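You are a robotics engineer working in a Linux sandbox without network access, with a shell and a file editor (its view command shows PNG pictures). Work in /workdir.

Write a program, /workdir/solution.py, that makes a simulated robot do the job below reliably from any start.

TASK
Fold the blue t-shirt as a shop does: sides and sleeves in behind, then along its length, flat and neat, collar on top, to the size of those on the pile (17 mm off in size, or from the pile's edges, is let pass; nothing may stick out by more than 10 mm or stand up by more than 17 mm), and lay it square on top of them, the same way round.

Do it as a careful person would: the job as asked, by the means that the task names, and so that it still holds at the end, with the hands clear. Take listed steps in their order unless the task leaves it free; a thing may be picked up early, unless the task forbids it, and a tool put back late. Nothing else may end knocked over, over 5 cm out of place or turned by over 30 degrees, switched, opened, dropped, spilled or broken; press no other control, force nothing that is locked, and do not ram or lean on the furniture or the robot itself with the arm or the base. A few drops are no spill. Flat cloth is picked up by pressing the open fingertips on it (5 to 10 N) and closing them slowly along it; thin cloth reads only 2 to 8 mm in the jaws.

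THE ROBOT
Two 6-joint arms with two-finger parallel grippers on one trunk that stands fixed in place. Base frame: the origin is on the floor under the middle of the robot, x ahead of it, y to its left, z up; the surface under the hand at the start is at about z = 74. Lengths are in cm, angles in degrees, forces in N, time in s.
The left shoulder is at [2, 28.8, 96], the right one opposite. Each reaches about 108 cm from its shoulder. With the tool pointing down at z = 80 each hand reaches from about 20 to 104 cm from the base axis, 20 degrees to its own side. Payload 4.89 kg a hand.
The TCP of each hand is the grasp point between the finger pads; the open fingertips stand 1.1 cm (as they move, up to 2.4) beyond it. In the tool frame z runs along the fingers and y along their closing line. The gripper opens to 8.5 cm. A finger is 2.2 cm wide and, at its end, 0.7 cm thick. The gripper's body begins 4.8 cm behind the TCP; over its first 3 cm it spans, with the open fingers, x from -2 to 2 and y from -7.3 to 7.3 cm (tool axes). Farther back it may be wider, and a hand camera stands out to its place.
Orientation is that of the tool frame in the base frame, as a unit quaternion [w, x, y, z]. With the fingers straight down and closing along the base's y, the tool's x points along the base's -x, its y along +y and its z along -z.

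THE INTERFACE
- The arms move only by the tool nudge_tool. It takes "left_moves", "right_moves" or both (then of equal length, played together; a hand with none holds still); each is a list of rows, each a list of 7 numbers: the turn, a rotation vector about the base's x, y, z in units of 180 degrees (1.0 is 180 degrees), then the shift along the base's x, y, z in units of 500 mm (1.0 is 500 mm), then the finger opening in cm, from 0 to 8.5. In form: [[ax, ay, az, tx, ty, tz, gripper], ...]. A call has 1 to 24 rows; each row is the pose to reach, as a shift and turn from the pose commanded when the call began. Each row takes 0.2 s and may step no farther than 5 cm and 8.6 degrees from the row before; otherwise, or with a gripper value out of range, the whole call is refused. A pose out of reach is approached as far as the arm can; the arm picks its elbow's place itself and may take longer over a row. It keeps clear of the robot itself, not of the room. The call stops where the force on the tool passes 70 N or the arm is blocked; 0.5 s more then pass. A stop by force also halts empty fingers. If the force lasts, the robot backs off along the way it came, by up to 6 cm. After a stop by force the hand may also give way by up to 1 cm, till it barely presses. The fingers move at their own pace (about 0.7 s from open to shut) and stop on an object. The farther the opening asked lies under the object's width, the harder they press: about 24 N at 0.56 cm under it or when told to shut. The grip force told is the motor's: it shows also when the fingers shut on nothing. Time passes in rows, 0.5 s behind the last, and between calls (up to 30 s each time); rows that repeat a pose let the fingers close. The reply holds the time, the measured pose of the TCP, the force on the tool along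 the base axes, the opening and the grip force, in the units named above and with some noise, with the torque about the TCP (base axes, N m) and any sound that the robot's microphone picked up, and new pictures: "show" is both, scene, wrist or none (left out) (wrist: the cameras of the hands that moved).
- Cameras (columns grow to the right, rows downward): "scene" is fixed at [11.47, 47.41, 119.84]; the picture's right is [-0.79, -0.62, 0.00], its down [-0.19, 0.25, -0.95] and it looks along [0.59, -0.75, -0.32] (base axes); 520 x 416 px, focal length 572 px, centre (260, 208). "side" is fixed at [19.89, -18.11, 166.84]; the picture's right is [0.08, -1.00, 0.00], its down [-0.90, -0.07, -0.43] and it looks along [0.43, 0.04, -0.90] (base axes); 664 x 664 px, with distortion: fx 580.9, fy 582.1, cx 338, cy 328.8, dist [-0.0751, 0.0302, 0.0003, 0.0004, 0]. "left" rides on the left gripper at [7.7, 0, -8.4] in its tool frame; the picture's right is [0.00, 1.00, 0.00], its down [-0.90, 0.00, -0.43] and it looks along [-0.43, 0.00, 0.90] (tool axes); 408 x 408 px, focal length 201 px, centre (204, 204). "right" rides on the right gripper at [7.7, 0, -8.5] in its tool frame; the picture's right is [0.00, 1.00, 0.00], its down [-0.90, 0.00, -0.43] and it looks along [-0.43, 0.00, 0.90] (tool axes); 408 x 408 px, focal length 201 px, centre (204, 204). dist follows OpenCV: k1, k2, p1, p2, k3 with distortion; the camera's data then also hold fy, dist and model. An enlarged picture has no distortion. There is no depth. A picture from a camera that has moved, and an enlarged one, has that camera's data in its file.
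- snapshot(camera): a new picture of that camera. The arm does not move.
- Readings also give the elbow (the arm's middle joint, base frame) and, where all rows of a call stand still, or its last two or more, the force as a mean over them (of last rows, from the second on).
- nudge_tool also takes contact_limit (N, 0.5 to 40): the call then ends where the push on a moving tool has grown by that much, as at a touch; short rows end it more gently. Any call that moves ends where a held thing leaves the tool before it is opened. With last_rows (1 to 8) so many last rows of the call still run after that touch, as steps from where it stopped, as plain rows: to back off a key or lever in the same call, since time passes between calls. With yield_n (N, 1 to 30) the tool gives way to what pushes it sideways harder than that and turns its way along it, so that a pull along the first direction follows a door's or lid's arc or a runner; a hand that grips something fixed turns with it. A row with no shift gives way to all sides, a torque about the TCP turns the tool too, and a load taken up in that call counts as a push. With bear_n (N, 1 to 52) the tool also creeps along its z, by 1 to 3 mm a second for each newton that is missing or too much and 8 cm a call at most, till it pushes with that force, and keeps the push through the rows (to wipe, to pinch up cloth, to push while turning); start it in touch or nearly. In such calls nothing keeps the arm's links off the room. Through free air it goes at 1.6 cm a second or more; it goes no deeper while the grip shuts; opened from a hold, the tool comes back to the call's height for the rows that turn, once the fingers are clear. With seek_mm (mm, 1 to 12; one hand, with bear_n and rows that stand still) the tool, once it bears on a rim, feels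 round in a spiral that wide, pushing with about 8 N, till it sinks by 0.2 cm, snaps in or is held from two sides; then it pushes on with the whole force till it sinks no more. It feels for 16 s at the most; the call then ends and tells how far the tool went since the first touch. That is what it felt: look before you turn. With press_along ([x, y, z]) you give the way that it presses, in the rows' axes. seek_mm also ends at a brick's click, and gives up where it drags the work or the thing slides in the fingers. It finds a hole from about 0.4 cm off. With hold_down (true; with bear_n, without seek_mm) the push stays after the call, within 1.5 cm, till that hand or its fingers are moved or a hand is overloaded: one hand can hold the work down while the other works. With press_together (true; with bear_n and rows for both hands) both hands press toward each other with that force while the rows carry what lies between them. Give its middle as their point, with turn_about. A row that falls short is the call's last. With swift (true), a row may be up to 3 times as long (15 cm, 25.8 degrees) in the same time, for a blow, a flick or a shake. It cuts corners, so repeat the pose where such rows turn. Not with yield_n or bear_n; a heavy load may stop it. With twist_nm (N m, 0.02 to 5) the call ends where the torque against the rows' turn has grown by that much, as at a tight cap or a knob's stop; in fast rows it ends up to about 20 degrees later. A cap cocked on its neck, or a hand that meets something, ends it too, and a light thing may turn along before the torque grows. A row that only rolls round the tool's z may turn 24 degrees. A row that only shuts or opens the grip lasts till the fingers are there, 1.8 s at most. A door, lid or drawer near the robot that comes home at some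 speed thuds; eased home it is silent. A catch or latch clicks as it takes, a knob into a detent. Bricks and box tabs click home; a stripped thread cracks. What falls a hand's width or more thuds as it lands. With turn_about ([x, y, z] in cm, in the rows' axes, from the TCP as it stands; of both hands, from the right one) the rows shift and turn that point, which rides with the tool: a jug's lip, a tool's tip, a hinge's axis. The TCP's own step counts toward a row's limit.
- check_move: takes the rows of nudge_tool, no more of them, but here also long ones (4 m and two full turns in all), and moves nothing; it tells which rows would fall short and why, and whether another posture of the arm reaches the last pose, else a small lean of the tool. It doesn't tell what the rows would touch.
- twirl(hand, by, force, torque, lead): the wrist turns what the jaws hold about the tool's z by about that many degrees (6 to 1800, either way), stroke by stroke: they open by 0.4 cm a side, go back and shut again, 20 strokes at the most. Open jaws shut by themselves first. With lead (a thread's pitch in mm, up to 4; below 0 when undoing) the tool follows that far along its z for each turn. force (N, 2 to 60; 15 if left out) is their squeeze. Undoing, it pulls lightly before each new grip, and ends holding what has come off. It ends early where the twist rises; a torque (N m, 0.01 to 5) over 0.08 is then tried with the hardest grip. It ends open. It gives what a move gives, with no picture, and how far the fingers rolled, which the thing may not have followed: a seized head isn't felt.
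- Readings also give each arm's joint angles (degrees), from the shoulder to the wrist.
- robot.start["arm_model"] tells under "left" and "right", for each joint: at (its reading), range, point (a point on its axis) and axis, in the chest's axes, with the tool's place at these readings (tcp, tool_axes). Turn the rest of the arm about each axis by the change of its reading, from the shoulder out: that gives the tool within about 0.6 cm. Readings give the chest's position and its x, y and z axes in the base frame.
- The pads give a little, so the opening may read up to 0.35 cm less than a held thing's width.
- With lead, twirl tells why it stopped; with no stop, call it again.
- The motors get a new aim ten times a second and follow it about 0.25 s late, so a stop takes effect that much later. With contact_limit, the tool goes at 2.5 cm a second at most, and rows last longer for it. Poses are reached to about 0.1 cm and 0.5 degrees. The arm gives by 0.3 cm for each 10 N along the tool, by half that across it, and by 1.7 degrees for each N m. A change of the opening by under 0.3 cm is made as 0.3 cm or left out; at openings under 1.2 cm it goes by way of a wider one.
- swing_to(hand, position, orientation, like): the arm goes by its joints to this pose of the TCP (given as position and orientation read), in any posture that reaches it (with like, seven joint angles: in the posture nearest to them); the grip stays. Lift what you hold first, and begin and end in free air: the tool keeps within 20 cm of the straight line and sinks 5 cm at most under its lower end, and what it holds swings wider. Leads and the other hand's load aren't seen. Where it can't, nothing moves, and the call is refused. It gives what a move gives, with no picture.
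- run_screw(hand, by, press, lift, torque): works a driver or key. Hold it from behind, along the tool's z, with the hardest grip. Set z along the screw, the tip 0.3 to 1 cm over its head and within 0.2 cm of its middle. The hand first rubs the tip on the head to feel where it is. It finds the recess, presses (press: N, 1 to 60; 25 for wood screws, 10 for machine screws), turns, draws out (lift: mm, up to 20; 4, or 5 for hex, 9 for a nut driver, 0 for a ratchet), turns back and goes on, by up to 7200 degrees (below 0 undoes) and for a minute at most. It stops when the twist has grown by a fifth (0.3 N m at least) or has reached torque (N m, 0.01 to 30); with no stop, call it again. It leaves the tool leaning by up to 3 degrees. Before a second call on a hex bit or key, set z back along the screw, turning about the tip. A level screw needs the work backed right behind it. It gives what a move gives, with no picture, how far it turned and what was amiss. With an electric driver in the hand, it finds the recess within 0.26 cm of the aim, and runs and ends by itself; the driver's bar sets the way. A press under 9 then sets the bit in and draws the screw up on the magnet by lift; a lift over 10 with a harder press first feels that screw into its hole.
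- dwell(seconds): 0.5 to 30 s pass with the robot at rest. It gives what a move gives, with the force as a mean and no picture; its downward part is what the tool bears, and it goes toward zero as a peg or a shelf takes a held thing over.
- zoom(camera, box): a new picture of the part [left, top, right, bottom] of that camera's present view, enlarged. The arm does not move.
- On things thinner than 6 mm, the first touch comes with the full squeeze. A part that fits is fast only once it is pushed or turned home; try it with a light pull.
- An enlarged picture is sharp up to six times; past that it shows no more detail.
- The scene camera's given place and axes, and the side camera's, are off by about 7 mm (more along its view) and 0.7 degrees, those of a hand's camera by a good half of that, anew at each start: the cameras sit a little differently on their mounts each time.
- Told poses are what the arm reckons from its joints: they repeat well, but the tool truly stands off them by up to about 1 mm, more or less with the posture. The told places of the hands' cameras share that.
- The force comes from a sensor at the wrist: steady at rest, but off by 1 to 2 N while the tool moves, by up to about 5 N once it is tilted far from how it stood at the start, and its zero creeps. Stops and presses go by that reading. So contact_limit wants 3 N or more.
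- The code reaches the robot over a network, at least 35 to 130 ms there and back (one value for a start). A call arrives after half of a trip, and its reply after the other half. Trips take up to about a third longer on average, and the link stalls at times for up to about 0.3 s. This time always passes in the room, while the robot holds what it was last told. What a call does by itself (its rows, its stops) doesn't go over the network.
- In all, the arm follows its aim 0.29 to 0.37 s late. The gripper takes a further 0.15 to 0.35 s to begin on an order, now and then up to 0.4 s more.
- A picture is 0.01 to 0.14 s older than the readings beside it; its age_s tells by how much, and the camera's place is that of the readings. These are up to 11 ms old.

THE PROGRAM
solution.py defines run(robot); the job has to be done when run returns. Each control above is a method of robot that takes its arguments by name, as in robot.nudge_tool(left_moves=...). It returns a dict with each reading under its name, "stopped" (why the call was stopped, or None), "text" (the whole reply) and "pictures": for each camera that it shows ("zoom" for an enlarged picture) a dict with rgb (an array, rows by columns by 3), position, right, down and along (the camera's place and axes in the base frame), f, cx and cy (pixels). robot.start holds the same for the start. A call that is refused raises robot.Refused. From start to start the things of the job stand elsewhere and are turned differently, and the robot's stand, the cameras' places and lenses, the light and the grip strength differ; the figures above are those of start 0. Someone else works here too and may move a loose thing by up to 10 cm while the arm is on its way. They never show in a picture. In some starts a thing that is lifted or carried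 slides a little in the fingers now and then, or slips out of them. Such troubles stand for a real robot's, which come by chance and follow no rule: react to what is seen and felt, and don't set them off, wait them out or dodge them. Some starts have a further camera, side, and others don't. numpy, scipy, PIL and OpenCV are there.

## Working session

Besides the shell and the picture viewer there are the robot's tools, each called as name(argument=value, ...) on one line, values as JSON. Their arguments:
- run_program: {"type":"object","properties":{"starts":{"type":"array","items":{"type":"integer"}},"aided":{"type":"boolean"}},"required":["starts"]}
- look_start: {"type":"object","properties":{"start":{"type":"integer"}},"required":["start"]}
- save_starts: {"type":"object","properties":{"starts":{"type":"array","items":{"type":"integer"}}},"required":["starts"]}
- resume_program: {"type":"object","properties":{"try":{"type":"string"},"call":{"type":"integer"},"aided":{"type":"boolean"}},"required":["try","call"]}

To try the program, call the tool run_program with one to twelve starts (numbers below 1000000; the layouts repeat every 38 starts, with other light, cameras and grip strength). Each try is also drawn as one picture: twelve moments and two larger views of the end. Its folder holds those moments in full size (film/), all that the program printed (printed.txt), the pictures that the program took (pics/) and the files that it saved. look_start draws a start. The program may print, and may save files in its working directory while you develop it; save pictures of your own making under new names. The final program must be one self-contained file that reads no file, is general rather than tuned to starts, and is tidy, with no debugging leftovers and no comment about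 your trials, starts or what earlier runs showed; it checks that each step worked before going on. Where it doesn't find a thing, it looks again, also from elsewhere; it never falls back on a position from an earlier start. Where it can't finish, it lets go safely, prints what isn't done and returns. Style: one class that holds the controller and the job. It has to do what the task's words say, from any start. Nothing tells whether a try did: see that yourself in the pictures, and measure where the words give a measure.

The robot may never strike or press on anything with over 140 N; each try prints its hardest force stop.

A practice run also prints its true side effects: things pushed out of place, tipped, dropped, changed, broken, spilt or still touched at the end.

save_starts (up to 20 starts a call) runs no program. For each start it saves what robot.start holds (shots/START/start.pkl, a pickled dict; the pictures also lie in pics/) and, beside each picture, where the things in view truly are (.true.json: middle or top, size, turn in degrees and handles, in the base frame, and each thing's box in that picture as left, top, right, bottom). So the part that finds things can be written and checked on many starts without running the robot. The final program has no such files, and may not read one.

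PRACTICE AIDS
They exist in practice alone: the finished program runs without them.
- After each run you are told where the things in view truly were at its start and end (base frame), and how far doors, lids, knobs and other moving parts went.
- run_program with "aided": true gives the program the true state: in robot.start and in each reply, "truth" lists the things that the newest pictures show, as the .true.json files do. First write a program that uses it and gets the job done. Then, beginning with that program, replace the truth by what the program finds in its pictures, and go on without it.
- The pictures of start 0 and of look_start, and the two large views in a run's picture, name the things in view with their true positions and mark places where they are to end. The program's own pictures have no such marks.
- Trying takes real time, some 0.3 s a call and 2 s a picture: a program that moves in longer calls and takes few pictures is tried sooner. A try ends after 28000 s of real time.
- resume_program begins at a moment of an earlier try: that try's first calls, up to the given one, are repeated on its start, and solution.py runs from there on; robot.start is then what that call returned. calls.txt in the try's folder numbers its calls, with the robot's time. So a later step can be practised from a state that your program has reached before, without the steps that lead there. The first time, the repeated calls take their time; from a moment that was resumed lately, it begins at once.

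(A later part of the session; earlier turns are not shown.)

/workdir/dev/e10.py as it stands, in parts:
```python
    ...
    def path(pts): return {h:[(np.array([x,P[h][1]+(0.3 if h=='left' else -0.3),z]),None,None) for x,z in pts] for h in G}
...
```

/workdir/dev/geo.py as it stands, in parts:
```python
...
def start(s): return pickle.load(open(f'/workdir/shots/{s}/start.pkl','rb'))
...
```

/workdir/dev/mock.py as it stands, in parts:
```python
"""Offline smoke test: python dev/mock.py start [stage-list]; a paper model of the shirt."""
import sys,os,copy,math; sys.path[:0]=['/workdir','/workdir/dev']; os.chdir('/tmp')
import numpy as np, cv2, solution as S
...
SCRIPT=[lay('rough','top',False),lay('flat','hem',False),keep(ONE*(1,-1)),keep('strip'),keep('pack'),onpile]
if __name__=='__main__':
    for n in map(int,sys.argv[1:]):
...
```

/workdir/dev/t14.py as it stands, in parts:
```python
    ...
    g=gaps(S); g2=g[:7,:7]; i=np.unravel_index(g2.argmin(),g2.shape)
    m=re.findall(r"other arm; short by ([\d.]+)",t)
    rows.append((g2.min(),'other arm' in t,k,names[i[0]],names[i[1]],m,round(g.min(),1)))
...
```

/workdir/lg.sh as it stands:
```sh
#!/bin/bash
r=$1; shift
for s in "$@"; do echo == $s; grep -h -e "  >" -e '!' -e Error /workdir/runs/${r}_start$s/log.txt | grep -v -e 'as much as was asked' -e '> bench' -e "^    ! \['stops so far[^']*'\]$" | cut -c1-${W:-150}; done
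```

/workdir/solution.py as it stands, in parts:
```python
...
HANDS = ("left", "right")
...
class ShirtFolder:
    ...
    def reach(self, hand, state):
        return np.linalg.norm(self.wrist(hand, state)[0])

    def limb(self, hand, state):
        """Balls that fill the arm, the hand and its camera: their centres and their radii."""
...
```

run_program(starts=[114,123,132,117,144,146,116,151,133,129,131,119], aided=true)

```text
start 114: the program ran to its end; ended at 261 s after 450 calls; force stops 0; side effects: none; picture: runs/025_start114/film.png
truly, at the start (base frame, cm): blue t-shirt middle [57.9, -10.1, 76.6], its own corners (two of the hem, then the upper outer ends) [[59.6, -10.8, 74.1], [56.6, -4.9, 74.1], [54.7, -1.1, 74.5], [64.0, -17.8, 74.1]], the middle of its top edge [58.6, 1.4, 74.1], 24% lying open; folded yellow t-shirt middle [52.7, -51.1, 77.1], turned -62.0 degrees; folded grey t-shirt middle [53.3, -50.6, 75.0], turned -64.0 degrees; worn drive wheel middle [45.5, 25.0, 74.8], turned -90.0 degrees; scrap tray middle [62.5, 29.0, 75.1], turned -94.0 degrees; new drive wheel middle [49.5, 32.0, 74.8], turned -90.0 degrees
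truly, at the end (base frame, cm): blue t-shirt middle [54.6, -5.8, 75.5], its own corners (two of the hem, then the upper outer ends) [[60.1, 1.1, 76.1], [61.6, -6.0, 74.2], [60.5, -1.6, 76.8], [60.4, -8.5, 75.5]], the middle of its top edge [66.2, -1.8, 74.3], 26% lying open; worn drive wheel middle [45.5, 25.0, 74.8], turned -90.0 degrees; new drive wheel middle [49.5, 32.0, 74.8], turned -90.0 degrees; scrap tray middle [62.5, 29.0, 75.1], turned -94.0 degrees; folded yellow t-shirt middle [52.7, -51.1, 77.1], turned -62.0 degrees; folded grey t-shirt middle [53.3, -50.6, 75.0], turned -64.0 degrees

start 123: the program ran to its end; ended at 263 s after 460 calls; force stops 0; side effects: none; picture: runs/025_start123/film.png
truly, at the start (base frame, cm): blue t-shirt middle [78.4, -12.8, 76.6], its own corners (two of the hem, then the upper outer ends) [[80.0, -13.8, 74.1], [77.8, -7.5, 74.1], [76.3, -3.6, 74.5], [83.5, -21.3, 74.1]], the middle of its top edge [80.5, -1.5, 74.1], 24% lying open; worn drive wheel middle [60.5, 30.0, 74.8], turned -90.0 degrees; new drive wheel middle [64.5, 37.0, 74.8], turned -90.0 degrees; folded yellow t-shirt middle [74.0, -38.9, 77.1], turned -73.0 degrees; scrap tray middle [77.5, 34.0, 75.1], turned -94.0 degrees; folded grey t-shirt middle [74.9, -37.8, 75.0], turned -75.0 degrees
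truly, at the end (base frame, cm): blue t-shirt middle [74.5, 7.9, 75.0], its own corners (two of the hem, then the upper outer ends) [[88.8, 19.9, 74.8], [87.7, 0.2, 75.4], [67.2, 7.7, 75.4], [76.9, 25.7, 74.1]], the middle of its top edge [60.1, 9.9, 74.2], 52% lying open; worn drive wheel middle [60.5, 30.0, 74.8], turned -90.0 degrees; new drive wheel middle [64.5, 37.0, 74.8], turned -90.0 degrees; scrap tray middle [77.5, 34.0, 75.1], turned -94.0 degrees

start 132: the program ran to its end; ended at 207 s after 101 calls; force stops 0; side effects: none; picture: runs/025_start132/film.png
truly, at the start (base frame, cm): blue t-shirt middle [73.0, 2.4, 76.6], its own corners (two of the hem, then the upper outer ends) [[74.6, 1.4, 74.1], [72.3, 7.7, 74.1], [70.8, 11.6, 74.5], [78.2, -6.0, 74.1]], the middle of its top edge [75.0, 13.7, 74.1], 24% lying open; folded yellow t-shirt middle [69.1, -28.7, 77.1], turned -119.0 degrees; worn drive wheel middle [55.5, 35.0, 74.8], turned -90.0 degrees; folded grey t-shirt middle [70.0, -28.3, 75.0], turned -121.0 degrees; new drive wheel middle [59.5, 42.0, 74.8], turned -90.0 degrees; scrap tray middle [72.5, 39.0, 75.1], turned -94.0 degrees
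truly, at the end (base frame, cm): blue t-shirt middle [67.5, 13.3, 74.5], its own corners (two of the hem, then the upper outer ends) [[89.1, 23.6, 76.3], [88.7, 7.2, 76.3], [54.1, 11.0, 74.8], [57.8, 34.1, 75.6]], the middle of its top edge [47.9, 11.1, 74.2], 74% lying open; new drive wheel middle [59.5, 42.0, 74.8], turned -90.0 degrees; worn drive wheel middle [55.5, 35.0, 74.8], turned -90.0 degrees; scrap tray middle [72.5, 39.0, 75.1], turned -94.0 degrees
EXC RuntimeError('the blue t-shirt was not found')

start 117: the program ran to its end; ended at 220 s after 85 calls; force stops 0; side effects: none; picture: runs/025_start117/film.png
truly, at the start (base frame, cm): blue t-shirt middle [51.6, -2.3, 76.6], its own corners (two of the hem, then the upper outer ends) [[53.2, -3.3, 74.1], [51.0, 3.0, 74.1], [49.5, 6.9, 74.5], [56.7, -10.8, 74.1]], the middle of its top edge [53.7, 9.0, 74.1], 24% lying open; folded yellow t-shirt middle [60.1, -28.1, 77.1], turned -75.0 degrees; folded grey t-shirt middle [61.1, -26.8, 75.0], turned -78.0 degrees; scrap tray middle [52.5, 44.0, 75.1], turned -94.0 degrees; extruder leaflet middle [72.9, 60.0, 87.3], turned -90.0 degrees
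truly, at the end (base frame, cm): blue t-shirt middle [58.2, -28.7, 79.3], its own corners (two of the hem, then the upper outer ends) [[63.3, -22.7, 79.5], [65.6, -30.9, 78.3], [61.7, -28.3, 78.7], [59.2, -27.3, 78.7]], the middle of its top edge [70.1, -25.3, 78.3], 30% lying open; folded yellow t-shirt middle [60.1, -28.1, 77.1], turned -75.0 degrees; folded grey t-shirt middle [61.1, -26.8, 75.0], turned -78.0 degrees

start 144: the program ran to its end; ended at 241 s after 93 calls; force stops 0; side effects: none; picture: runs/025_start144/film.png
truly, at the start (base frame, cm): blue t-shirt middle [57.7, -11.0, 76.6], its own corners (two of the hem, then the upper outer ends) [[59.5, -11.5, 74.1], [55.5, -6.1, 74.1], [53.0, -2.8, 74.5], [65.0, -17.6, 74.1]], the middle of its top edge [56.4, 0.4, 74.1], 24% lying open; folded yellow t-shirt middle [55.1, -45.9, 77.1], turned -121.0 degrees; folded grey t-shirt middle [55.9, -45.6, 75.0], turned -124.0 degrees; scrap tray middle [52.5, 34.0, 75.1], turned -94.0 degrees; worn drive wheel middle [35.5, 30.0, 74.8], turned -90.0 degrees; new drive wheel middle [39.5, 37.0, 74.8], turned -90.0 degrees
truly, at the end (base frame, cm): blue t-shirt middle [54.0, -45.1, 79.3], its own corners (two of the hem, then the upper outer ends) [[64.2, -42.2, 78.6], [57.1, -52.2, 78.9], [54.9, -50.9, 79.1], [62.2, -44.0, 78.4]], the middle of its top edge [63.6, -51.5, 78.3], 34% lying open; folded yellow t-shirt middle [55.0, -45.8, 77.1], turned -121.0 degrees; folded grey t-shirt middle [55.9, -45.6, 75.0], turned -124.0 degrees

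start 146: the program ran to its end; ended at 260 s after 106 calls; force stops 0; side effects: none; picture: runs/025_start146/film.png
truly, at the start (base frame, cm): blue t-shirt middle [48.9, -23.3, 76.6], its own corners (two of the hem, then the upper outer ends) [[50.8, -23.7, 74.1], [46.6, -18.5, 74.1], [44.0, -15.2, 74.5], [56.5, -29.6, 74.1]], the middle of its top edge [47.3, -11.9, 74.1], 24% lying open; folded yellow t-shirt middle [46.4, -48.9, 77.1], turned -89.0 degrees; folded grey t-shirt middle [47.4, -48.5, 75.0], turned -92.0 degrees; scrap tray middle [47.5, 24.0, 75.1], turned -94.0 degrees; extruder leaflet middle [67.9, 40.0, 87.3], turned -90.0 degrees
truly, at the end (base frame, cm): blue t-shirt middle [44.8, -48.8, 79.3], its own corners (two of the hem, then the upper outer ends) [[52.2, -46.1, 78.5], [52.3, -53.8, 78.5], [50.2, -43.7, 79.8], [48.6, -53.1, 79.7]], the middle of its top edge [57.6, -49.1, 78.3], 29% lying open; folded yellow t-shirt middle [46.4, -48.9, 77.1], turned -89.0 degrees; folded grey t-shirt middle [47.4, -48.5, 75.0], turned -92.0 degrees

start 116: the program ran to its end; ended at 280 s after 110 calls; force stops 0; side effects: none; picture: runs/025_start116/film.png
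truly, at the start (base frame, cm): blue t-shirt middle [49.7, -1.8, 76.6], its own corners (two of the hem, then the upper outer ends) [[51.6, -1.6, 74.1], [46.1, 2.2, 74.1], [42.6, 4.5, 74.5], [58.8, -5.6, 74.1]], the middle of its top edge [44.8, 8.7, 74.1], 24% lying open; scrap tray middle [47.5, 39.0, 75.1], turned -94.0 degrees; worn drive wheel middle [30.5, 35.0, 74.8], turned -90.0 degrees; folded yellow t-shirt middle [54.2, -45.6, 77.1], turned -88.0 degrees; new drive wheel middle [34.5, 42.0, 74.8], turned -90.0 degrees; folded grey t-shirt middle [55.2, -45.1, 75.0], turned -91.0 degrees; extruder leaflet middle [67.9, 55.0, 87.3], turned -90.0 degrees
truly, at the end (base frame, cm): blue t-shirt middle [52.6, -46.1, 79.2], its own corners (two of the hem, then the upper outer ends) [[59.5, -42.5, 79.0], [59.4, -50.4, 79.3], [60.3, -43.2, 79.4], [57.9, -49.1, 78.8]], the middle of its top edge [64.8, -43.6, 78.3], 31% lying open; folded yellow t-shirt middle [54.2, -45.6, 77.1], turned -88.0 degrees; folded grey t-shirt middle [55.2, -45.1, 75.0], turned -91.0 degrees

start 151: the program ran to its end; ended at 221 s after 84 calls; force stops 0; side effects: none; picture: runs/025_start151/film.png
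truly, at the start (base frame, cm): blue t-shirt middle [76.6, 6.8, 76.6], its own corners (two of the hem, then the upper outer ends) [[78.0, 5.6, 74.1], [76.9, 12.2, 74.1], [76.2, 16.3, 74.5], [80.0, -2.4, 74.1]], the middle of its top edge [80.8, 17.5, 74.1], 24% lying open; worn drive wheel middle [60.5, 40.0, 74.8], turned -90.0 degrees; folded yellow t-shirt middle [69.5, -39.7, 77.1], turned -74.0 degrees; new drive wheel middle [64.5, 47.0, 74.8], turned -90.0 degrees; folded grey t-shirt middle [70.4, -38.5, 75.0], turned -77.0 degrees; scrap tray middle [77.5, 44.0, 75.1], turned -94.0 degrees
truly, at the end (base frame, cm): blue t-shirt middle [67.9, -40.8, 79.2], its own corners (two of the hem, then the upper outer ends) [[73.8, -33.7, 78.8], [76.6, -44.8, 78.6], [76.2, -42.8, 78.4], [73.6, -41.9, 78.8]], the middle of its top edge [79.7, -37.0, 78.3], 31% lying open; folded yellow t-shirt middle [69.5, -39.7, 77.1], turned -74.0 degrees; folded grey t-shirt middle [70.4, -38.5, 75.0], turned -77.0 degrees

start 133: the program ran to its end; ended at 52 s after 38 calls; force stops 0; side effects: none; picture: runs/025_start133/film.png
truly, at the start (base frame, cm): blue t-shirt middle [59.5, 5.4, 76.6], its own corners (two of the hem, then the upper outer ends) [[61.4, 5.4, 74.1], [56.1, 9.5, 74.1], [52.7, 12.0, 74.5], [68.4, 1.1, 74.1]], the middle of its top edge [55.1, 16.0, 74.1], 24% lying open; folded yellow t-shirt middle [44.9, -25.0, 77.1], turned -81.0 degrees; folded grey t-shirt middle [46.0, -23.9, 75.0], turned -83.0 degrees; worn drive wheel middle [40.5, 40.0, 74.8], turned -90.0 degrees; scrap tray middle [57.5, 44.0, 75.1], turned -94.0 degrees; new drive wheel middle [44.5, 47.0, 74.8], turned -90.0 degrees
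truly, at the end (base frame, cm): blue t-shirt middle [59.5, 5.4, 76.6], its own corners (two of the hem, then the upper outer ends) [[61.4, 5.4, 74.1], [56.1, 9.5, 74.1], [52.7, 12.0, 74.5], [68.4, 1.1, 74.1]], the middle of its top edge [55.1, 16.0, 74.1], 24% lying open; folded yellow t-shirt middle [44.9, -25.0, 77.1], turned -81.0 degrees; folded grey t-shirt middle [46.0, -23.9, 75.0], turned -83.0 degrees; worn drive wheel middle [40.5, 40.0, 74.8], turned -90.0 degrees
EXC RuntimeError('the pile was not found')

start 129: the program ran to its end; ended at 244 s after 99 calls; force stops 0; side effects: none; picture: runs/025_start129/film.png
truly, at the start (base frame, cm): blue t-shirt middle [46.3, -2.2, 76.6], its own corners (two of the hem, then the upper outer ends) [[47.7, -3.5, 74.1], [46.8, 3.2, 74.1], [46.2, 7.3, 74.5], [49.5, -11.5, 74.1]], the middle of its top edge [50.8, 8.4, 74.1], 24% lying open; folded yellow t-shirt middle [37.2, -33.1, 77.1], turned -69.0 degrees; folded grey t-shirt middle [38.0, -32.2, 75.0], turned -72.0 degrees; scrap tray middle [47.5, 44.0, 75.1], turned -94.0 degrees; extruder leaflet middle [67.9, 60.0, 87.3], turned -90.0 degrees
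truly, at the end (base frame, cm): blue t-shirt middle [41.0, 8.8, 76.0], its own corners (two of the hem, then the upper outer ends) [[46.5, 12.1, 74.8], [45.6, -1.7, 75.1], [46.6, 12.7, 76.2], [44.1, 3.7, 74.1]], the middle of its top edge [53.7, 11.9, 74.4], 27% lying open; worn drive wheel middle [30.5, 40.0, 74.8], turned -90.0 degrees; new drive wheel middle [34.5, 47.0, 74.8], turned -90.0 degrees; scrap tray middle [47.5, 44.0, 75.1], turned -94.0 degrees; folded yellow t-shirt middle [37.2, -33.1, 77.1], turned -69.0 degrees; folded grey t-shirt middle [38.0, -32.2, 75.0], turned -72.0 degrees

start 131: the program ran to its end; ended at 242 s after 94 calls; force stops 0; side effects: none; picture: runs/025_start131/film.png
truly, at the start (base frame, cm): blue t-shirt middle [54.4, 1.3, 76.6], its own corners (two of the hem, then the upper outer ends) [[56.3, 1.5, 74.1], [50.9, 5.3, 74.1], [47.4, 7.7, 74.5], [63.5, -2.7, 74.1]], the middle of its top edge [49.7, 11.8, 74.1], 24% lying open; scrap tray middle [52.5, 39.0, 75.1], turned -94.0 degrees; folded yellow t-shirt middle [45.5, -46.1, 77.1], turned -104.0 degrees; worn drive wheel middle [35.5, 35.0, 74.8], turned -90.0 degrees; folded grey t-shirt middle [46.4, -46.1, 75.0], turned -107.0 degrees; new drive wheel middle [39.5, 42.0, 74.8], turned -90.0 degrees
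truly, at the end (base frame, cm): blue t-shirt middle [43.8, -46.1, 79.3], its own corners (two of the hem, then the upper outer ends) [[54.1, -41.5, 79.3], [50.3, -57.3, 78.2], [51.4, -54.7, 78.9], [44.3, -40.8, 78.9]], the middle of its top edge [55.2, -46.4, 78.3], 32% lying open; folded yellow t-shirt middle [45.4, -46.1, 77.1], turned -104.0 degrees; folded grey t-shirt middle [46.4, -46.1, 75.0], turned -107.0 degrees

start 119: the program ran to its end; ended at 286 s after 108 calls; force stops 0; side effects: none; picture: runs/025_start119/film.png
truly, at the start (base frame, cm): blue t-shirt middle [65.4, 5.4, 76.6], its own corners (two of the hem, then the upper outer ends) [[67.3, 5.0, 74.1], [63.1, 10.2, 74.1], [60.4, 13.5, 74.5], [73.0, -0.9, 74.1]], the middle of its top edge [63.8, 16.8, 74.1], 24% lying open; folded yellow t-shirt middle [56.5, -28.9, 77.1], turned -57.0 degrees; folded grey t-shirt middle [57.0, -28.3, 75.0], turned -60.0 degrees; worn drive wheel middle [45.5, 40.0, 74.8], turned -90.0 degrees; new drive wheel middle [49.5, 47.0, 74.8], turned -90.0 degrees; scrap tray middle [62.5, 44.0, 75.1], turned -94.0 degrees
truly, at the end (base frame, cm): blue t-shirt middle [54.9, -29.5, 79.3], its own corners (two of the hem, then the upper outer ends) [[57.4, -18.1, 78.5], [65.1, -28.2, 78.3], [57.1, -22.0, 79.5], [58.1, -29.2, 79.8]], the middle of its top edge [64.8, -22.6, 78.3], 30% lying open; folded yellow t-shirt middle [56.5, -28.9, 77.1], turned -57.0 degrees; folded grey t-shirt middle [57.0, -28.3, 75.0], turned -60.0 degrees
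```

```bash
cd /workdir; W=190 ./lg.sh 025 114 123 132 117 144 146 116 151 133 129 131 119 | grep -v -e 'relay 38' | sed 's/  > //'
```

```text
== 114
variant 0.0 12.5 20.0 [4.0, 0.5]
pile [-0.3, -0.11] 1.0 22.36 18.59 77.7 [0.08, 0.17, 0.0]
relay 42.0 53.38 23.16 0.0
open 3.65 [87.2, -0.5] 177.29 1192.16 [4.78, 3.78, 4.56] [29.66, 29.27, 30.51] 19.7 -20.4
relay 40.0 2.71 25.05 0.0
relay 42.0 -3.37 27.69 0.0
open 0.86 [81.16, -0.12] 179.53 1356.83 [0.37, 0.55, 0.74] [31.32, 31.15, 31.14] 19.42 -23.09
side True [8.6, 9.06, 9.08, 9.13, 9.21] [22.25, 22.75, 23.15, 30.11, 26.03]
side True [9.81, 9.71, 9.31, 9.14, 9.34] [15.61, 16.31, 16.54, 17.06, 17.74]
package True [51.2, -0.58] 180.0 21.87 17.58 pile [52.38, -51.24] 29.5 22.25 18.64
    ! ['left hand out of reach, approached as far as the arm can: row 15 (row 15: the arm would meet the other arm; short by 1.7 cm and 5.0 degrees)']
== 123
variant 9.0 13.8 20.0 [4.0, 0.5]
pile [-0.2, -0.11] 1.0 22.74 18.97 77.77 [0.33, 0.05, 0.0]
relay 42.0 68.04 22.36 0.0
open 4.63 [89.86, 1.05] -179.47 1251.06 [2.06, 2.2, 2.0] [28.93, 28.09, 30.07] 20.13 -21.34
relay 40.0 -0.53 27.64 0.0
relay 42.0 -0.08 28.2 0.0
open 0.91 [88.99, 1.69] -178.59 1411.0 [-0.02, 0.21, 0.1] [31.54, 31.58, 31.8] 19.27 -24.32
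side True [9.25, 9.67, 9.58, 9.42, 9.32] [23.76, 24.41, 24.67, 31.21, 28.83]
side False [16.26, 16.41, 16.89, 23.41, 22.24] [23.33, 24.09, 24.65, 30.83, 29.42]
package False [76.33, 10.68] 161.0 32.47 31.9 pile [73.76, -39.05] 18.5 22.73 18.94
== 132
variant 18.0 12.5 5.0 [4.0, 0.5]
pile [-0.07, 0.35] 1.0 22.22 18.84 77.79 [0.58, 0.27, 0.0]
relay 42.0 51.39 24.37 0.0
open 6.02 [92.77, 9.98] 171.71 1186.48 [6.99, 5.52, 4.03] [27.39, 30.99, 30.78] 21.35 -21.07
relay 40.0 8.29 25.03 0.0
relay 42.0 -0.35 26.88 0.0
open 1.02 [89.78, 10.47] 177.96 1356.15 [0.51, 1.0, 1.13] [31.22, 31.29, 31.37] 18.94 -23.84
    ! ['right hand out of reach, approached as far as the arm can: row 2 (row 2: the arm would meet the other arm; short by 4.3 cm and 4.0 degrees)']
    ! ['right hand out of reach, approached as far as the arm can: row 1 (row 1: the arm would meet the other arm; short by 3.0 cm and 0.0 degrees)']
    raise RuntimeError(f"the {name} was not found")
RuntimeError: the blue t-shirt was not found
== 117
variant 3.0 13.8 5.0 [4.0, 0.5]
pile [-0.2, -0.1] 0.5 22.92 19.26 77.71 [0.29, 0.65, 0.0]
relay 42.0 66.55 25.25 0.0
open 0.54 [72.17, 11.55] 177.31 1352.06 [1.23, 1.0, 0.42] [30.63, 31.22, 31.78] 21.85 -20.38
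side True [8.72, 8.87, 8.99, 9.07, 9.34] [22.96, 23.65, 24.35, 29.23, 26.49]
side True [9.62, 9.53, 9.37, 8.92, 9.01] [16.86, 17.17, 17.57, 17.38, 18.0]
package True [41.33, 12.9] 179.0 23.13 17.9 pile [59.89, -28.07] 15.0 22.96 19.29
final [-0.99, -0.41] 2.0 23.82 19.23
patted [-0.81, -0.32] 1.5 24.08 19.3
== 144
variant 30.0 12.5 20.0 [2.5, 1.5]
pile [-0.3, 0.11] 0.5 23.39 19.78 77.74 [0.39, -0.06, 0.0]
relay 42.0 68.99 26.58 0.0
open 0.32 [71.56, 0.09] -178.84 1397.28 [0.22, 0.83, 0.77] [31.71, 31.79, 32.34] 21.03 -21.83
side True [9.51, 9.56, 9.49, 9.35, 9.5] [24.47, 24.87, 25.45, 30.06, 27.6]
side True [9.17, 8.95, 8.27, 7.46, 6.99] [17.85, 18.4, 18.71, 18.61, 19.24]
package True [40.9, -2.63] 186.5 23.43 19.5 pile [54.79, -45.77] -29.5 23.46 19.81
final [-0.25, 0.56] -2.5 24.24 21.84
patted [-0.25, 0.55] -3.5 24.37 21.7
again [-0.55, 0.29] 89.5 24.06 23.82
== 146
variant 32.0 13.8 20.0 [2.5, 1.5]
pile [-0.45, -0.23] 1.5 22.89 18.87 77.8 [-0.37, 0.05, 0.0]
relay 42.0 63.47 23.43 0.0
open 1.4 [68.85, -6.06] 178.3 1286.9 [1.88, 2.5, 2.08] [30.82, 31.05, 31.54] 19.87 -21.26
relay 40.0 1.7 27.6 0.0
relay 42.0 3.18 27.83 0.0
open -0.55 [68.25, -4.8] 178.54 1423.17 [-0.06, 0.29, 0.32] [31.19, 31.29, 31.51] 24.02 -23.81
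side True [9.33, 9.46, 9.52, 9.28, 9.34] [23.68, 24.13, 24.62, 30.69, 27.85]
side True [8.31, 8.31, 8.53, 8.45, 8.77] [15.98, 16.37, 16.84, 16.86, 17.51]
package True [38.49, -4.07] 177.5 22.7 17.17 pile [45.93, -49.0] 1.0 22.66 18.88
    ! ['left hand out of reach, approached as far as the arm can: row 16 (row 16: the arm would meet the other arm; short by 0.8 cm and 2.0 degrees)']
final [-0.07, 0.09] -1.5 24.02 18.59
patted [0.08, 0.31] -3.0 24.24 18.46
== 116
variant 2.0 12.5 5.0 [2.5, 1.5]
pile [-0.25, -0.38] 3.5 22.93 19.16 77.75 [0.13, -0.21, 0.0]
relay 42.0 63.62 21.83 0.0
open 1.31 [67.07, 2.08] 179.7 1293.47 [0.91, 2.58, 2.21] [29.75, 30.64, 31.35] 23.44 -20.39
relay 40.0 0.3 25.01 0.0
relay 42.0 1.23 27.48 0.0
open -0.02 [67.03, -0.35] -179.59 1386.59 [0.58, 0.98, 1.03] [31.17, 31.56, 31.57] 23.55 -22.34
side True [8.91, 9.04, 9.24, 9.26, 9.56] [23.15, 23.75, 24.11, 30.1, 27.24]
side True [8.69, 8.62, 8.29, 8.0, 7.53] [15.71, 16.24, 16.69, 16.98, 17.43]
package True [36.39, -2.07] 184.5 22.2 17.84 pile [53.96, -46.13] 4.5 22.93 19.63
final [-0.47, -0.09] 3.0 23.33 20.33
patted [-0.41, 0.09] 2.5 24.08 20.41
    ! ['the right forearm leant on something, up to 18 N']
    ! ['the right forearm leant on something, up to 39 N', 'stops so far: 1', 'stopped in row 2 (right hand): the arm was blocked (forearm on something outside); the commanded pose is now th
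== 151
variant 37.0 13.8 5.0 [2.5, 1.5]
pile [-0.32, -0.3] 1.5 22.55 18.85 77.83 [-0.08, 0.07, 0.0]
relay 42.0 69.73 24.39 0.0
open 0.72 [89.33, -0.5] -179.59 1334.41 [0.99, 2.06, 1.79] [30.78, 31.17, 31.41] 20.42 -23.01
side True [9.58, 9.65, 9.35, 9.03, 9.04] [24.15, 24.68, 24.9, 30.6, 29.36]
side True [9.34, 8.87, 8.42, 7.45, 6.83] [17.59, 17.68, 17.73, 17.45, 17.58]
package True [57.47, -2.41] 185.0 22.69 18.11 pile [69.14, -39.82] 16.0 22.53 18.85
final [-0.93, -0.6] 2.5 23.19 19.63
patted [-0.97, -0.58] 3.0 23.39 19.64
== 133
variant 19.0 12.5 20.0 [0.0, 2.0]
    raise RuntimeError(f"the {name} was not found")
RuntimeError: the pile was not found
== 129
variant 15.0 13.8 20.0 [0.0, 2.0]
pile [-0.09, -0.38] 3.0 22.73 18.97 77.76 [-0.58, -0.16, 0.0]
relay 42.0 69.47 23.68 0.0
open 3.59 [69.42, 8.09] -175.28 1232.72 [1.5, 2.0, 2.91] [29.78, 28.6, 29.84] 17.6 -20.56
relay 40.0 -4.72 27.61 0.0
relay 42.0 1.9 27.83 0.0
open 0.87 [69.39, 6.96] -178.87 1358.19 [2.03, 2.36, 2.02] [31.78, 31.94, 31.8] 23.43 -23.62
side True [8.42, 8.96, 9.43, 9.19, 9.38] [23.15, 24.05, 24.77, 30.63, 28.29]
side True [7.79, 8.16, 8.0, 7.9, 7.99] [15.82, 17.0, 17.34, 17.54, 18.25]
package True [39.53, 5.12] 185.5 22.63 18.23 pile [36.97, -33.37] 22.5 22.64 18.97
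    ! ['left hand out of reach, approached as far as the arm can: row 10 (row 10: the arm would meet the other arm; short by 1.7 cm and 0.0 degrees)']
== 131
variant 17.0 12.5 5.0 [0.0, 2.0]
pile [-0.37, 0.03] 2.5 23.04 19.1 77.77 [0.38, -0.2, 0.0]
relay 42.0 60.31 24.3 0.0
open 0.49 [72.68, -1.0] 176.65 1350.73 [1.27, 1.6, 1.25] [31.45, 31.64, 31.98] 23.5 -20.6
side True [8.63, 9.12, 9.04, 8.97, 9.11] [23.09, 24.15, 24.71, 28.44, 26.14]
side True [9.35, 9.46, 8.98, 8.67, 8.53] [16.87, 17.74, 17.86, 17.96, 18.11]
package True [41.25, 0.43] 180.5 22.71 18.2 pile [45.14, -46.12] -12.0 22.99 19.07
final [-0.59, -0.54] -1.0 23.44 21.06
patted [-0.82, -0.63] 1.0 23.52 21.24
again [-0.91, -0.79] -86.0 23.78 22.93
== 119
variant 5.0 13.8 5.0 [0.0, 2.0]
pile [-0.19, -0.26] 0.5 21.84 18.34 77.85 [0.13, 0.26, 0.0]
relay 42.0 66.45 23.01 0.0
open 1.64 [81.4, 12.04] -178.45 1284.99 [1.68, 1.96, 2.27] [30.34, 30.67, 30.76] 17.08 -23.65
relay 40.0 -1.55 27.62 0.0
relay 42.0 -0.16 27.76 0.0
open 0.81 [81.93, 11.89] -179.2 1329.8 [0.53, 1.12, 0.72] [31.19, 31.27, 31.5] 19.58 -20.38
side True [8.41, 8.64, 8.74, 8.75, 8.64] [23.04, 23.3, 23.6, 27.24, 27.76]
side True [9.58, 9.75, 9.65, 9.32, 9.23] [16.26, 16.7, 16.87, 16.73, 16.85]
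package True [51.06, 12.1] 182.0 21.42 17.14 pile [56.41, -29.2] 34.5 21.97 18.28
final [-0.19, 0.68] 0.5 22.14 19.36
patted [-0.35, 0.65] -1.0 22.79 18.91
```

```bash
cd /workdir; N=4 C=8 python dev/fin.py 025 200 114 117 144 146 116 151 129 131 119
```

```text
(no output)
```

View /workdir/out/a.png

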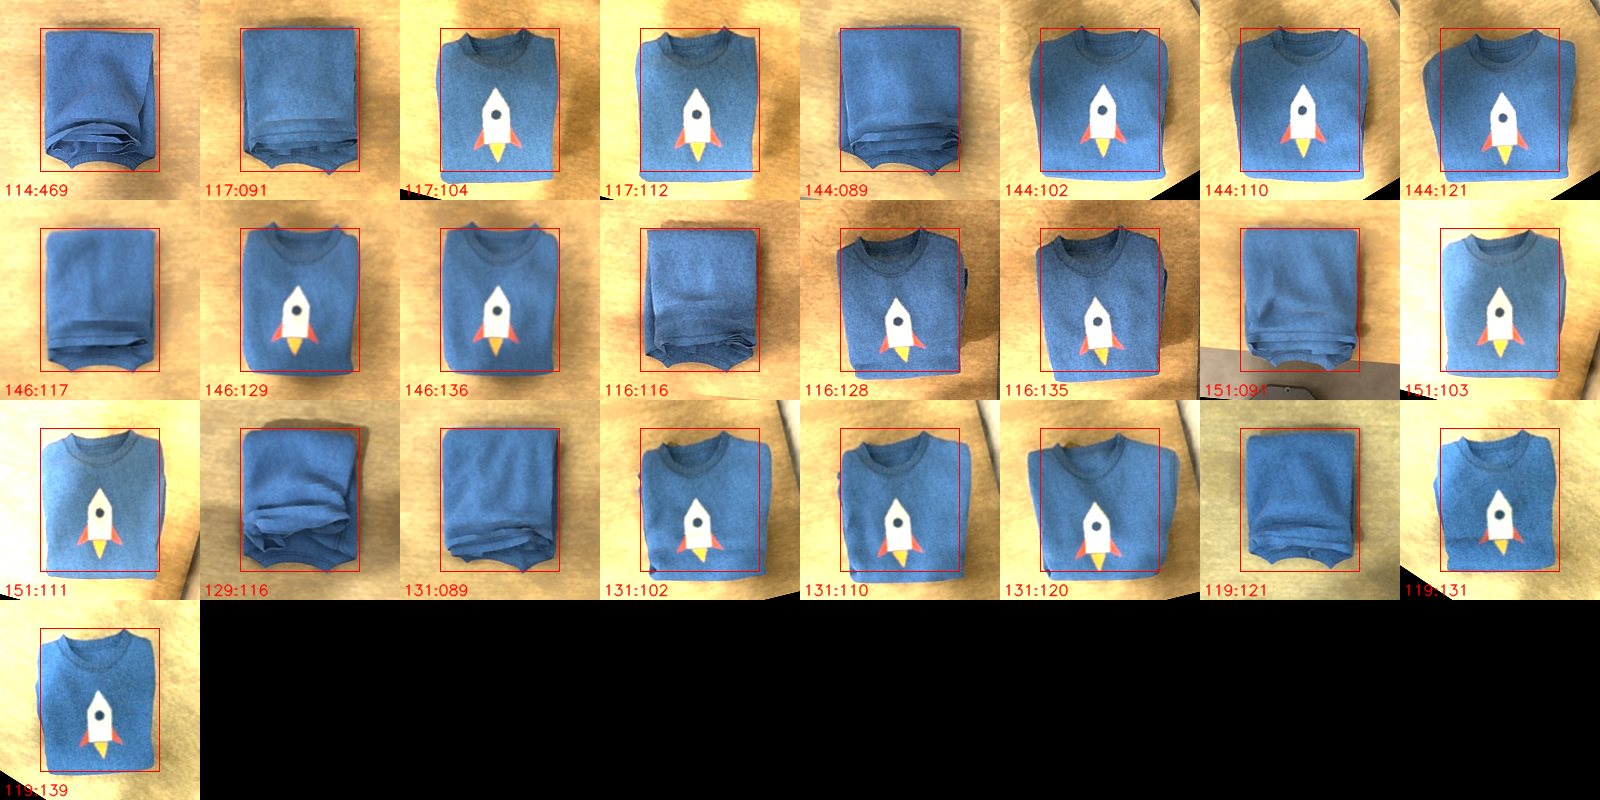

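```bash
cd /workdir; cat > dev/t20.py <<'E'
import sys,re,glob,pickle; sys.path[:0]=['/workdir','/workdir/dev']
import os; os.chdir('/tmp')
from solution import *; from geo import *
from scipy.spatial.distance import cdist
class Rb: start=start(0)
f=ShirtFolder(Rb); D=[]
for s in (114,123): D+=pickle.load(open(f'/workdir/runs/025_start{s}/cm.pkl','rb'))
names=['upper','elbow','fore','w1','w2','hand','knuckle','cam']
def G(S):
    (a,ra),(b,rb)=[f.limb(h,S[h]) for h in HANDS]; n=len(ra)//20
    return (cdist(a,b)-ra[:,None]-rb).reshape(20,n,20,n).min(axis=(0,2))
if __name__=='__main__':
  from collections import Counter
  print(Counter(re.sub(r'[\d.]+ (cm|deg)','',t)[:130] for S,t in D).most_common(12))
  rows=[]
  for S,t in D:
    if 'row 1' in t: continue
    g=G(S); i=np.unravel_index(g.argmin(),g.shape)
    rows.append((g.min(),'other arm' in t,names[i[0]],names[i[1]],re.findall(r"short by ([\d.]+)",t),round(f.reach('right',S['right']))))
  for b in np.arange(1,9,1):
    R=[r for r in rows if b<=r[0]<b+1]; print(b,sum(r[1] for r in R),len(R),Counter((r[2],r[3]) for r in R if r[1]).most_common(5))
  print([(round(r[0],1),)+r[2:] for r in sorted(rows,key=lambda r:-r[0]) if r[1]][:25])
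E
python dev/t20.py; for s in 132; do grep -B6 -A14 -m1 'meet the other' runs/025_start$s/log.txt | grep -v '^    T' | cut -c1-200; done; sed -n '/side True/,$p' runs/025_start123/log.txt | grep -v '^    T' | cut -c1-160 | head -24
```

```text
[('every row is in reach', 563), ('left hand would fall short: row 1, 2 (row 1: joint 3 at its end (1 is at the shoulder); short by  and rees; no clear posture reach', 67), ('left hand would fall short: row 2 (row 2: the arm would meet the other arm; short by  and rees; another posture of the arm reaches', 47), ("right hand would fall short: row 2 (row 2: the arm would meet the robot's body; short by  and rees; no clear posture reaches the l", 9), ('left hand would fall short: row 1 (row 1: joint 3 at its end (1 is at the shoulder); short by  and rees; no clear posture reaches ', 9), ('left hand would fall short: row 1 (row 1: joint 3 at its end (1 is at the shoulder); short by  and rees; another posture of the ar', 2), ('left hand would fall short: row 1, 2 (row 1: joint 3 at its end (1 is at the shoulder); short by  and rees; another posture of the', 2), ('left hand would fall short: row 2 (row 2: the arm would meet the other arm; short by  and rees; no clear posture reaches the last ', 1)]
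1 14 85 [(('knuckle', 'upper'), 6), (('w2', 'upper'), 4), (('hand', 'w2'), 2), (('cam', 'upper'), 1), (('w2', 'w2'), 1)]
2 13 84 [(('w2', 'upper'), 4), (('knuckle', 'upper'), 4), (('hand', 'w2'), 2), (('hand', 'upper'), 1), (('cam', 'upper'), 1)]
3 10 63 [(('knuckle', 'upper'), 6), (('w2', 'w2'), 1), (('hand', 'upper'), 1), (('cam', 'upper'), 1), (('hand', 'w2'), 1)]
4 4 67 [(('knuckle', 'upper'), 3), (('hand', 'upper'), 1)]
5 5 73 [(('knuckle', 'upper'), 3), (('hand', 'w2'), 2)]
6 1 70 [(('knuckle', 'upper'), 1)]
7 0 88 []
8 1 90 [(('hand', 'w2'), 1)]
[(np.float64(8.7), 'hand', 'w2', ['1.0', '6.0'], 20), (np.float64(6.4), 'knuckle', 'upper', ['3.8', '5.3'], 22), (np.float64(5.6), 'hand', 'w2', ['2.3', '8.2'], 19), (np.float64(5.5), 'hand', 'w2', ['1.3', '5.1'], 20), (np.float64(5.2), 'knuckle', 'upper', ['0.6'], 23), (np.float64(5.1), 'knuckle', 'upper', ['0.6'], 24), (np.float64(5.1), 'knuckle', 'upper', ['0.7'], 25), (np.float64(4.8), 'knuckle', 'upper', ['0.4'], 23), (np.float64(4.7), 'hand', 'upper', ['1.0'], 24), (np.float64(4.1), 'knuckle', 'upper', ['1.3', '1.2'], 24), (np.float64(4.0), 'knuckle', 'upper', ['1.8'], 20), (np.float64(4.0), 'knuckle', 'upper', ['1.6', '1.0'], 27), (np.float64(3.9), 'knuckle', 'upper', ['1.5', '0.7'], 24), (np.float64(3.8), 'w2', 'w2', ['1.5', '12.1'], 23), (np.float64(3.7), 'knuckle', 'upper', ['2.0', '1.0'], 27), (np.float64(3.5), 'hand', 'upper', ['5.5', '14.0'], 19), (np.float64(3.4), 'knuckle', 'upper', ['2.8', '1.8'], 19), (np.float64(3.3), 'cam', 'upper', ['0.7'], 27), (np.float64(3.3), 'knuckle', 'upper', ['2.2', '0.9'], 23), (np.float64(3.1), 'knuckle', 'upper', ['2.0'], 29), (np.float64(3.1), 'hand', 'w2', ['4.7', '15.5'], 19), (np.float64(2.9), 'knuckle', 'upper', ['3.1', '2.0'], 21), (np.float64(2.8), 'w2', 'upper', ['1.8',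 '1.2'], 26), (np.float64(2.8), 'hand', 'w2', ['7.3', '9.1'], 21), (np.float64(2.8), 'knuckle', 'upper', ['1.9'], 25)]
[64] nudg follow<pinch t=156 |l [86.2, -3.8, 76.9] F1 w3.47 g0 |r [54.3, -5.9, 76.9] F2 w3.52 g0
[65] nudg pinch<turn_over t=160 |l [86.2, -3.8, 76.7] F7 w0.35 g36 |r [54.4, -5.9, 76.8] F7 w0.35 g36
[66] nudg follow<glide t=163 |l [86.6, 7.8, 77.0] F3 w0.35 g36 |r [54.9, 10.9, 77.1] F2 w0.35 g36
[67] nudg follow<let_go t=165 |l [86.5, 7.7, 77.3] F2 w2.03 g0 |r [55.0, 11.0, 77.4] F1 w2.03 g0
[68] nudg follow<glide t=166 |l [86.7, 12.9, 86.4] F1 w2.03 g0 |r [55.1, 16.2, 86.4] F1 w2.03 g0
[69] nudg follow<travel t=168 |l [86.7, 12.9, 87.0] F1 w2.03 g0 |r [55.1, 16.1, 86.8] F1 w8.48 g0
    ! ['right hand out of reach, approached as far as the arm can: row 2 (row 2: the arm would meet the other arm; short by 4.3 cm and 4.0 degrees)']
[70] nudg follow<travel t=169 |r [55.1, 16.1, 86.8] F1 w8.48 g0
    ! ['right hand out of reach, approached as far as the arm can: row 1 (row 1: the arm would meet the other arm; short by 3.0 cm and 0.0 degrees)']
[71] nudg follow<travel t=171 |l [82.7, 16.9, 89.0] F2 w8.48 g0
[72] nudg follow<travel t=176 |l [50.0, 43.1, 108.4] F1 w8.48 g0 |r [68.0, 13.9, 117.4] F1 w8.48 g0
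[73] snap look<find t=0
[74] nudg follow<travel t=178 |l [50.0, 47.8, 108.5] F1 w8.48 g0 |r [69.4, 18.1, 120.3] F1 w8.48 g0
[75] snap look<find t=0
[76] nudg follow<travel t=179 |l [50.0, 47.8, 108.5] F1 w8.48 g0 |r [71.8, 17.9, 125.1] F1 w8.48 g0
[77] snap look<find t=0
[78] nudg follow<travel t=183 |l [50.1, 18.2, 108.5] F1 w8.48 g0 |r [68.3, -10.9, 117.5] F1 w8.48 g0
[79] snap look<find t=0
  > side True [9.25, 9.67, 9.58, 9.42, 9.32] [23.76, 24.41, 24.67, 31.21, 28.83]
[72] nudg follow<travel t=189 |l [57.1, 23.2, 85.8] F1 w3.56 g0 |r [86.8, 14.5, 85.8] F1 w3.52 g0
[73] nudg follow<pinch t=190 |l [57.0, 23.3, 76.9] F1 w3.56 g0 |r [86.9, 14.5, 77.0] F6 w3.52 g0
[74] nudg pinch<turn_over t=192 |l [57.1, 23.2, 76.6] F7 w0.29 g32 |r [87.0, 14.4, 76.8] F6 w0.0 g24
[75] nudg follow<let_go t=194 |l [57.0, 23.4, 76.6] F6 w2.0 g0 |r [86.9, 14.5, 76.8] F6 w2.08 g0
[76] nudg follow<glide t=196 |l [57.1, 23.2, 85.4] F2 w2.0 g0 |r [86.8, 14.5, 85.3] F1 w2.0 g0
[77] nudg follow<travel t=198 |l [50.0, 36.9, 108.4] F1 w8.48 g0 |r [68.3, 7.8, 117.5] F1 w8.48 g0
[78] snap look<find t=0
[79] nudg follow<travel t=201 |l [57.6, 22.7, 85.9] F0 w3.56 g0 |r [86.8, 15.2, 85.8] F1 w3.56 g0
[80] nudg follow<pinch t=202 |l [57.5, 22.7, 76.9] F1 w3.56 g0 |r [87.0, 15.2, 77.0] F6 w3.56 g1
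[81] nudg pinch<turn_over t=205 |l [57.7, 22.6, 76.6] F8 w0.36 g32 |r [87.0, 15.3, 76.7] F6 w0.0 g26
[82] nudg follow<let_go t=208 |l [57.6, 22.8, 76.6] F5 w2.0 g0 |r [87.0, 15.2, 76.8] F6 w2.04 g0
[83] nudg follow<glide t=209 |l [57.5, 22.7, 85.2] F1 w1.96 g0 |r [86.8, 15.3, 85.2] F1 w2.0 g0
[84] nudg follow<travel t=212 |l [50.0, 36.8, 108.4] F1 w8.52 g0 |r [68.5, 7.8, 117.4] F1 w8.52 g0
[85] snap look<find t=0
[86] nudg follow<travel t=215 |l [58.0, 22.6, 85.8] F0 w3.56 g0 |r [86.8, 15.8, 85.8] F0 w3.48 g0
[87] nudg follow<pinch t=216 |l [58.1, 22.7, 76.9] F1 w3.56 g0 |r [87.0, 15.9, 77.0] F8 w3.52 g1
[88] nudg pinch<turn_over t=219 |l [58.2, 22.7, 76.6] F7 w0.36 g32 |r [86.9, 15.9, 76.8] F7 w0.0 g23
[89] nudg follow<let_go t=221 |l [58.0, 22.6, 76.6] F6 w1.96 g0 |r [87.0, 15.9, 76.9] F7 w2.04 g0
[90] nudg follow<glide t=223 |l [57.9, 22.7, 85.3] F1 w1.96 g0 |r [86.9, 15.9, 85.2] F0 w2.0 g0
[91] nudg follow<travel t=226 |l [50.0, 37.7, 108.4] F1 w8.48 g0 |r [68.8, 8.5, 117.5] F0 w8.52 g0
[92] snap look<find t=0
[93] nudg follow<travel t=227 |l [50.0, 38.7, 108.4] F1 w8.48 g0 |r [68.2, 9.4, 120.4] F0 w8.52 g0
[94] snap look<find t=0
```

```bash
cd /workdir; grep -v '^    T' runs/025_start133/log.txt | cut -c1-140 | head -30; python - <<'E'
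import cv2,glob,numpy as np
ps=sorted(glob.glob('runs/025_start133/pics/*right.png'))[3:11]
ims=[cv2.resize(cv2.imread(p),(300,300)) for p in ps]
ps=sorted(glob.glob('runs/025_start123/pics/*right.png'))[-6:-2]; ims+=[cv2.resize(cv2.imread(p),(300,300)) for p in ps]
cv2.imwrite('out/a.png',np.vstack([np.hstack(ims[i:i+4]) for i in (0,4,8)]))
E
```

```text
  > variant 19.0 12.5 20.0 [0.0, 2.0]
[1] nudg follow<survey t=1 |l [52.6, 19.3, 110.5] F1 w8.51 g0 |r [51.5, -22.1, 110.4] F0 w8.51 g0
[2] nudg follow<travel t=4 |l [50.1, 33.7, 108.5] F2 w8.51 g0 |r [59.7, 4.6, 117.5] F0 w8.51 g0
[3] snap look<find t=0
[4] nudg follow<travel t=7 |l [45.0, 39.4, 108.4] F1 w8.51 g0 |r [45.3, 10.3, 119.4] F0 w8.51 g0
[5] snap look<survey t=0
[6] nudg follow<travel t=11 |l [50.0, 2.2, 108.4] F2 w8.51 g0 |r [54.6, -26.7, 114.5] F1 w8.51 g0
[7] snap look<find t=0
[8] nudg follow<touch t=14 |r [43.6, -26.1, 83.4] F0 w0.0 g24
[9] nudg touch<survey t=18 |r [43.6, -26.1, 80.5] F1 w0.0 g23
[10] nudg touch<survey t=22 |r [43.6, -26.1, 80.1] F5 w0.0 g21
[11] nudg follow<travel t=26 |l [43.7, 14.5, 108.5] F2 w8.51 g0 |r [43.7, -16.8, 103.3] F0 w8.51 g0
[12] snap look<find t=0
[13] nudg follow<travel t=32 |r [43.7, -12.0, 103.4] F1 w8.51 g0
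[14] snap look<find t=0
[15] nudg follow<travel t=34 |l [45.7, 14.6, 108.4] F2 w8.51 g0 |r [45.7, -12.4, 106.4] F1 w8.51 g0
[16] snap look<find t=0
[17] nudg follow<travel t=36 |l [45.5, 14.6, 108.4] F2 w8.51 g0 |r [45.6, -13.2, 111.5] F0 w8.51 g0
[18] snap look<find t=0
[19] nudg follow<travel t=38 |l [43.6, 14.6, 108.5] F1 w8.51 g0 |r [43.7, -12.1, 103.5] F1 w8.51 g0
[20] snap look<find t=0
[21] nudg follow<travel t=39 |l [45.7, 14.5, 108.5] F1 w8.51 g0 |r [45.7, -12.5, 106.5] F0 w8.51 g0
[22] snap look<find t=0
[23] nudg follow<travel t=41 |l [45.6, 14.5, 108.4] F2 w8.51 g0 |r [45.5, -13.2, 111.4] F1 w8.51 g0
[24] snap look<find t=0
[25] nudg follow<travel t=43 |l [43.6, 25.1, 108.4] F2 w8.51 g0 |r [43.6, -1.6, 103.5] F1 w8.51 g0
[26] snap look<find t=0
[27] nudg follow<travel t=44 |l [38.8, 14.6, 108.5] F2 w8.51 g0 |r [38.8, -12.1, 103.4] F0 w8.51 g0
[28] snap look<find t=0
[29] nudg follow<travel t=46 |l [46.4, 14.5, 108.5] F1 w8.51 g0 |r [46.3, -12.5, 106.5] F1 w8.51 g0
```

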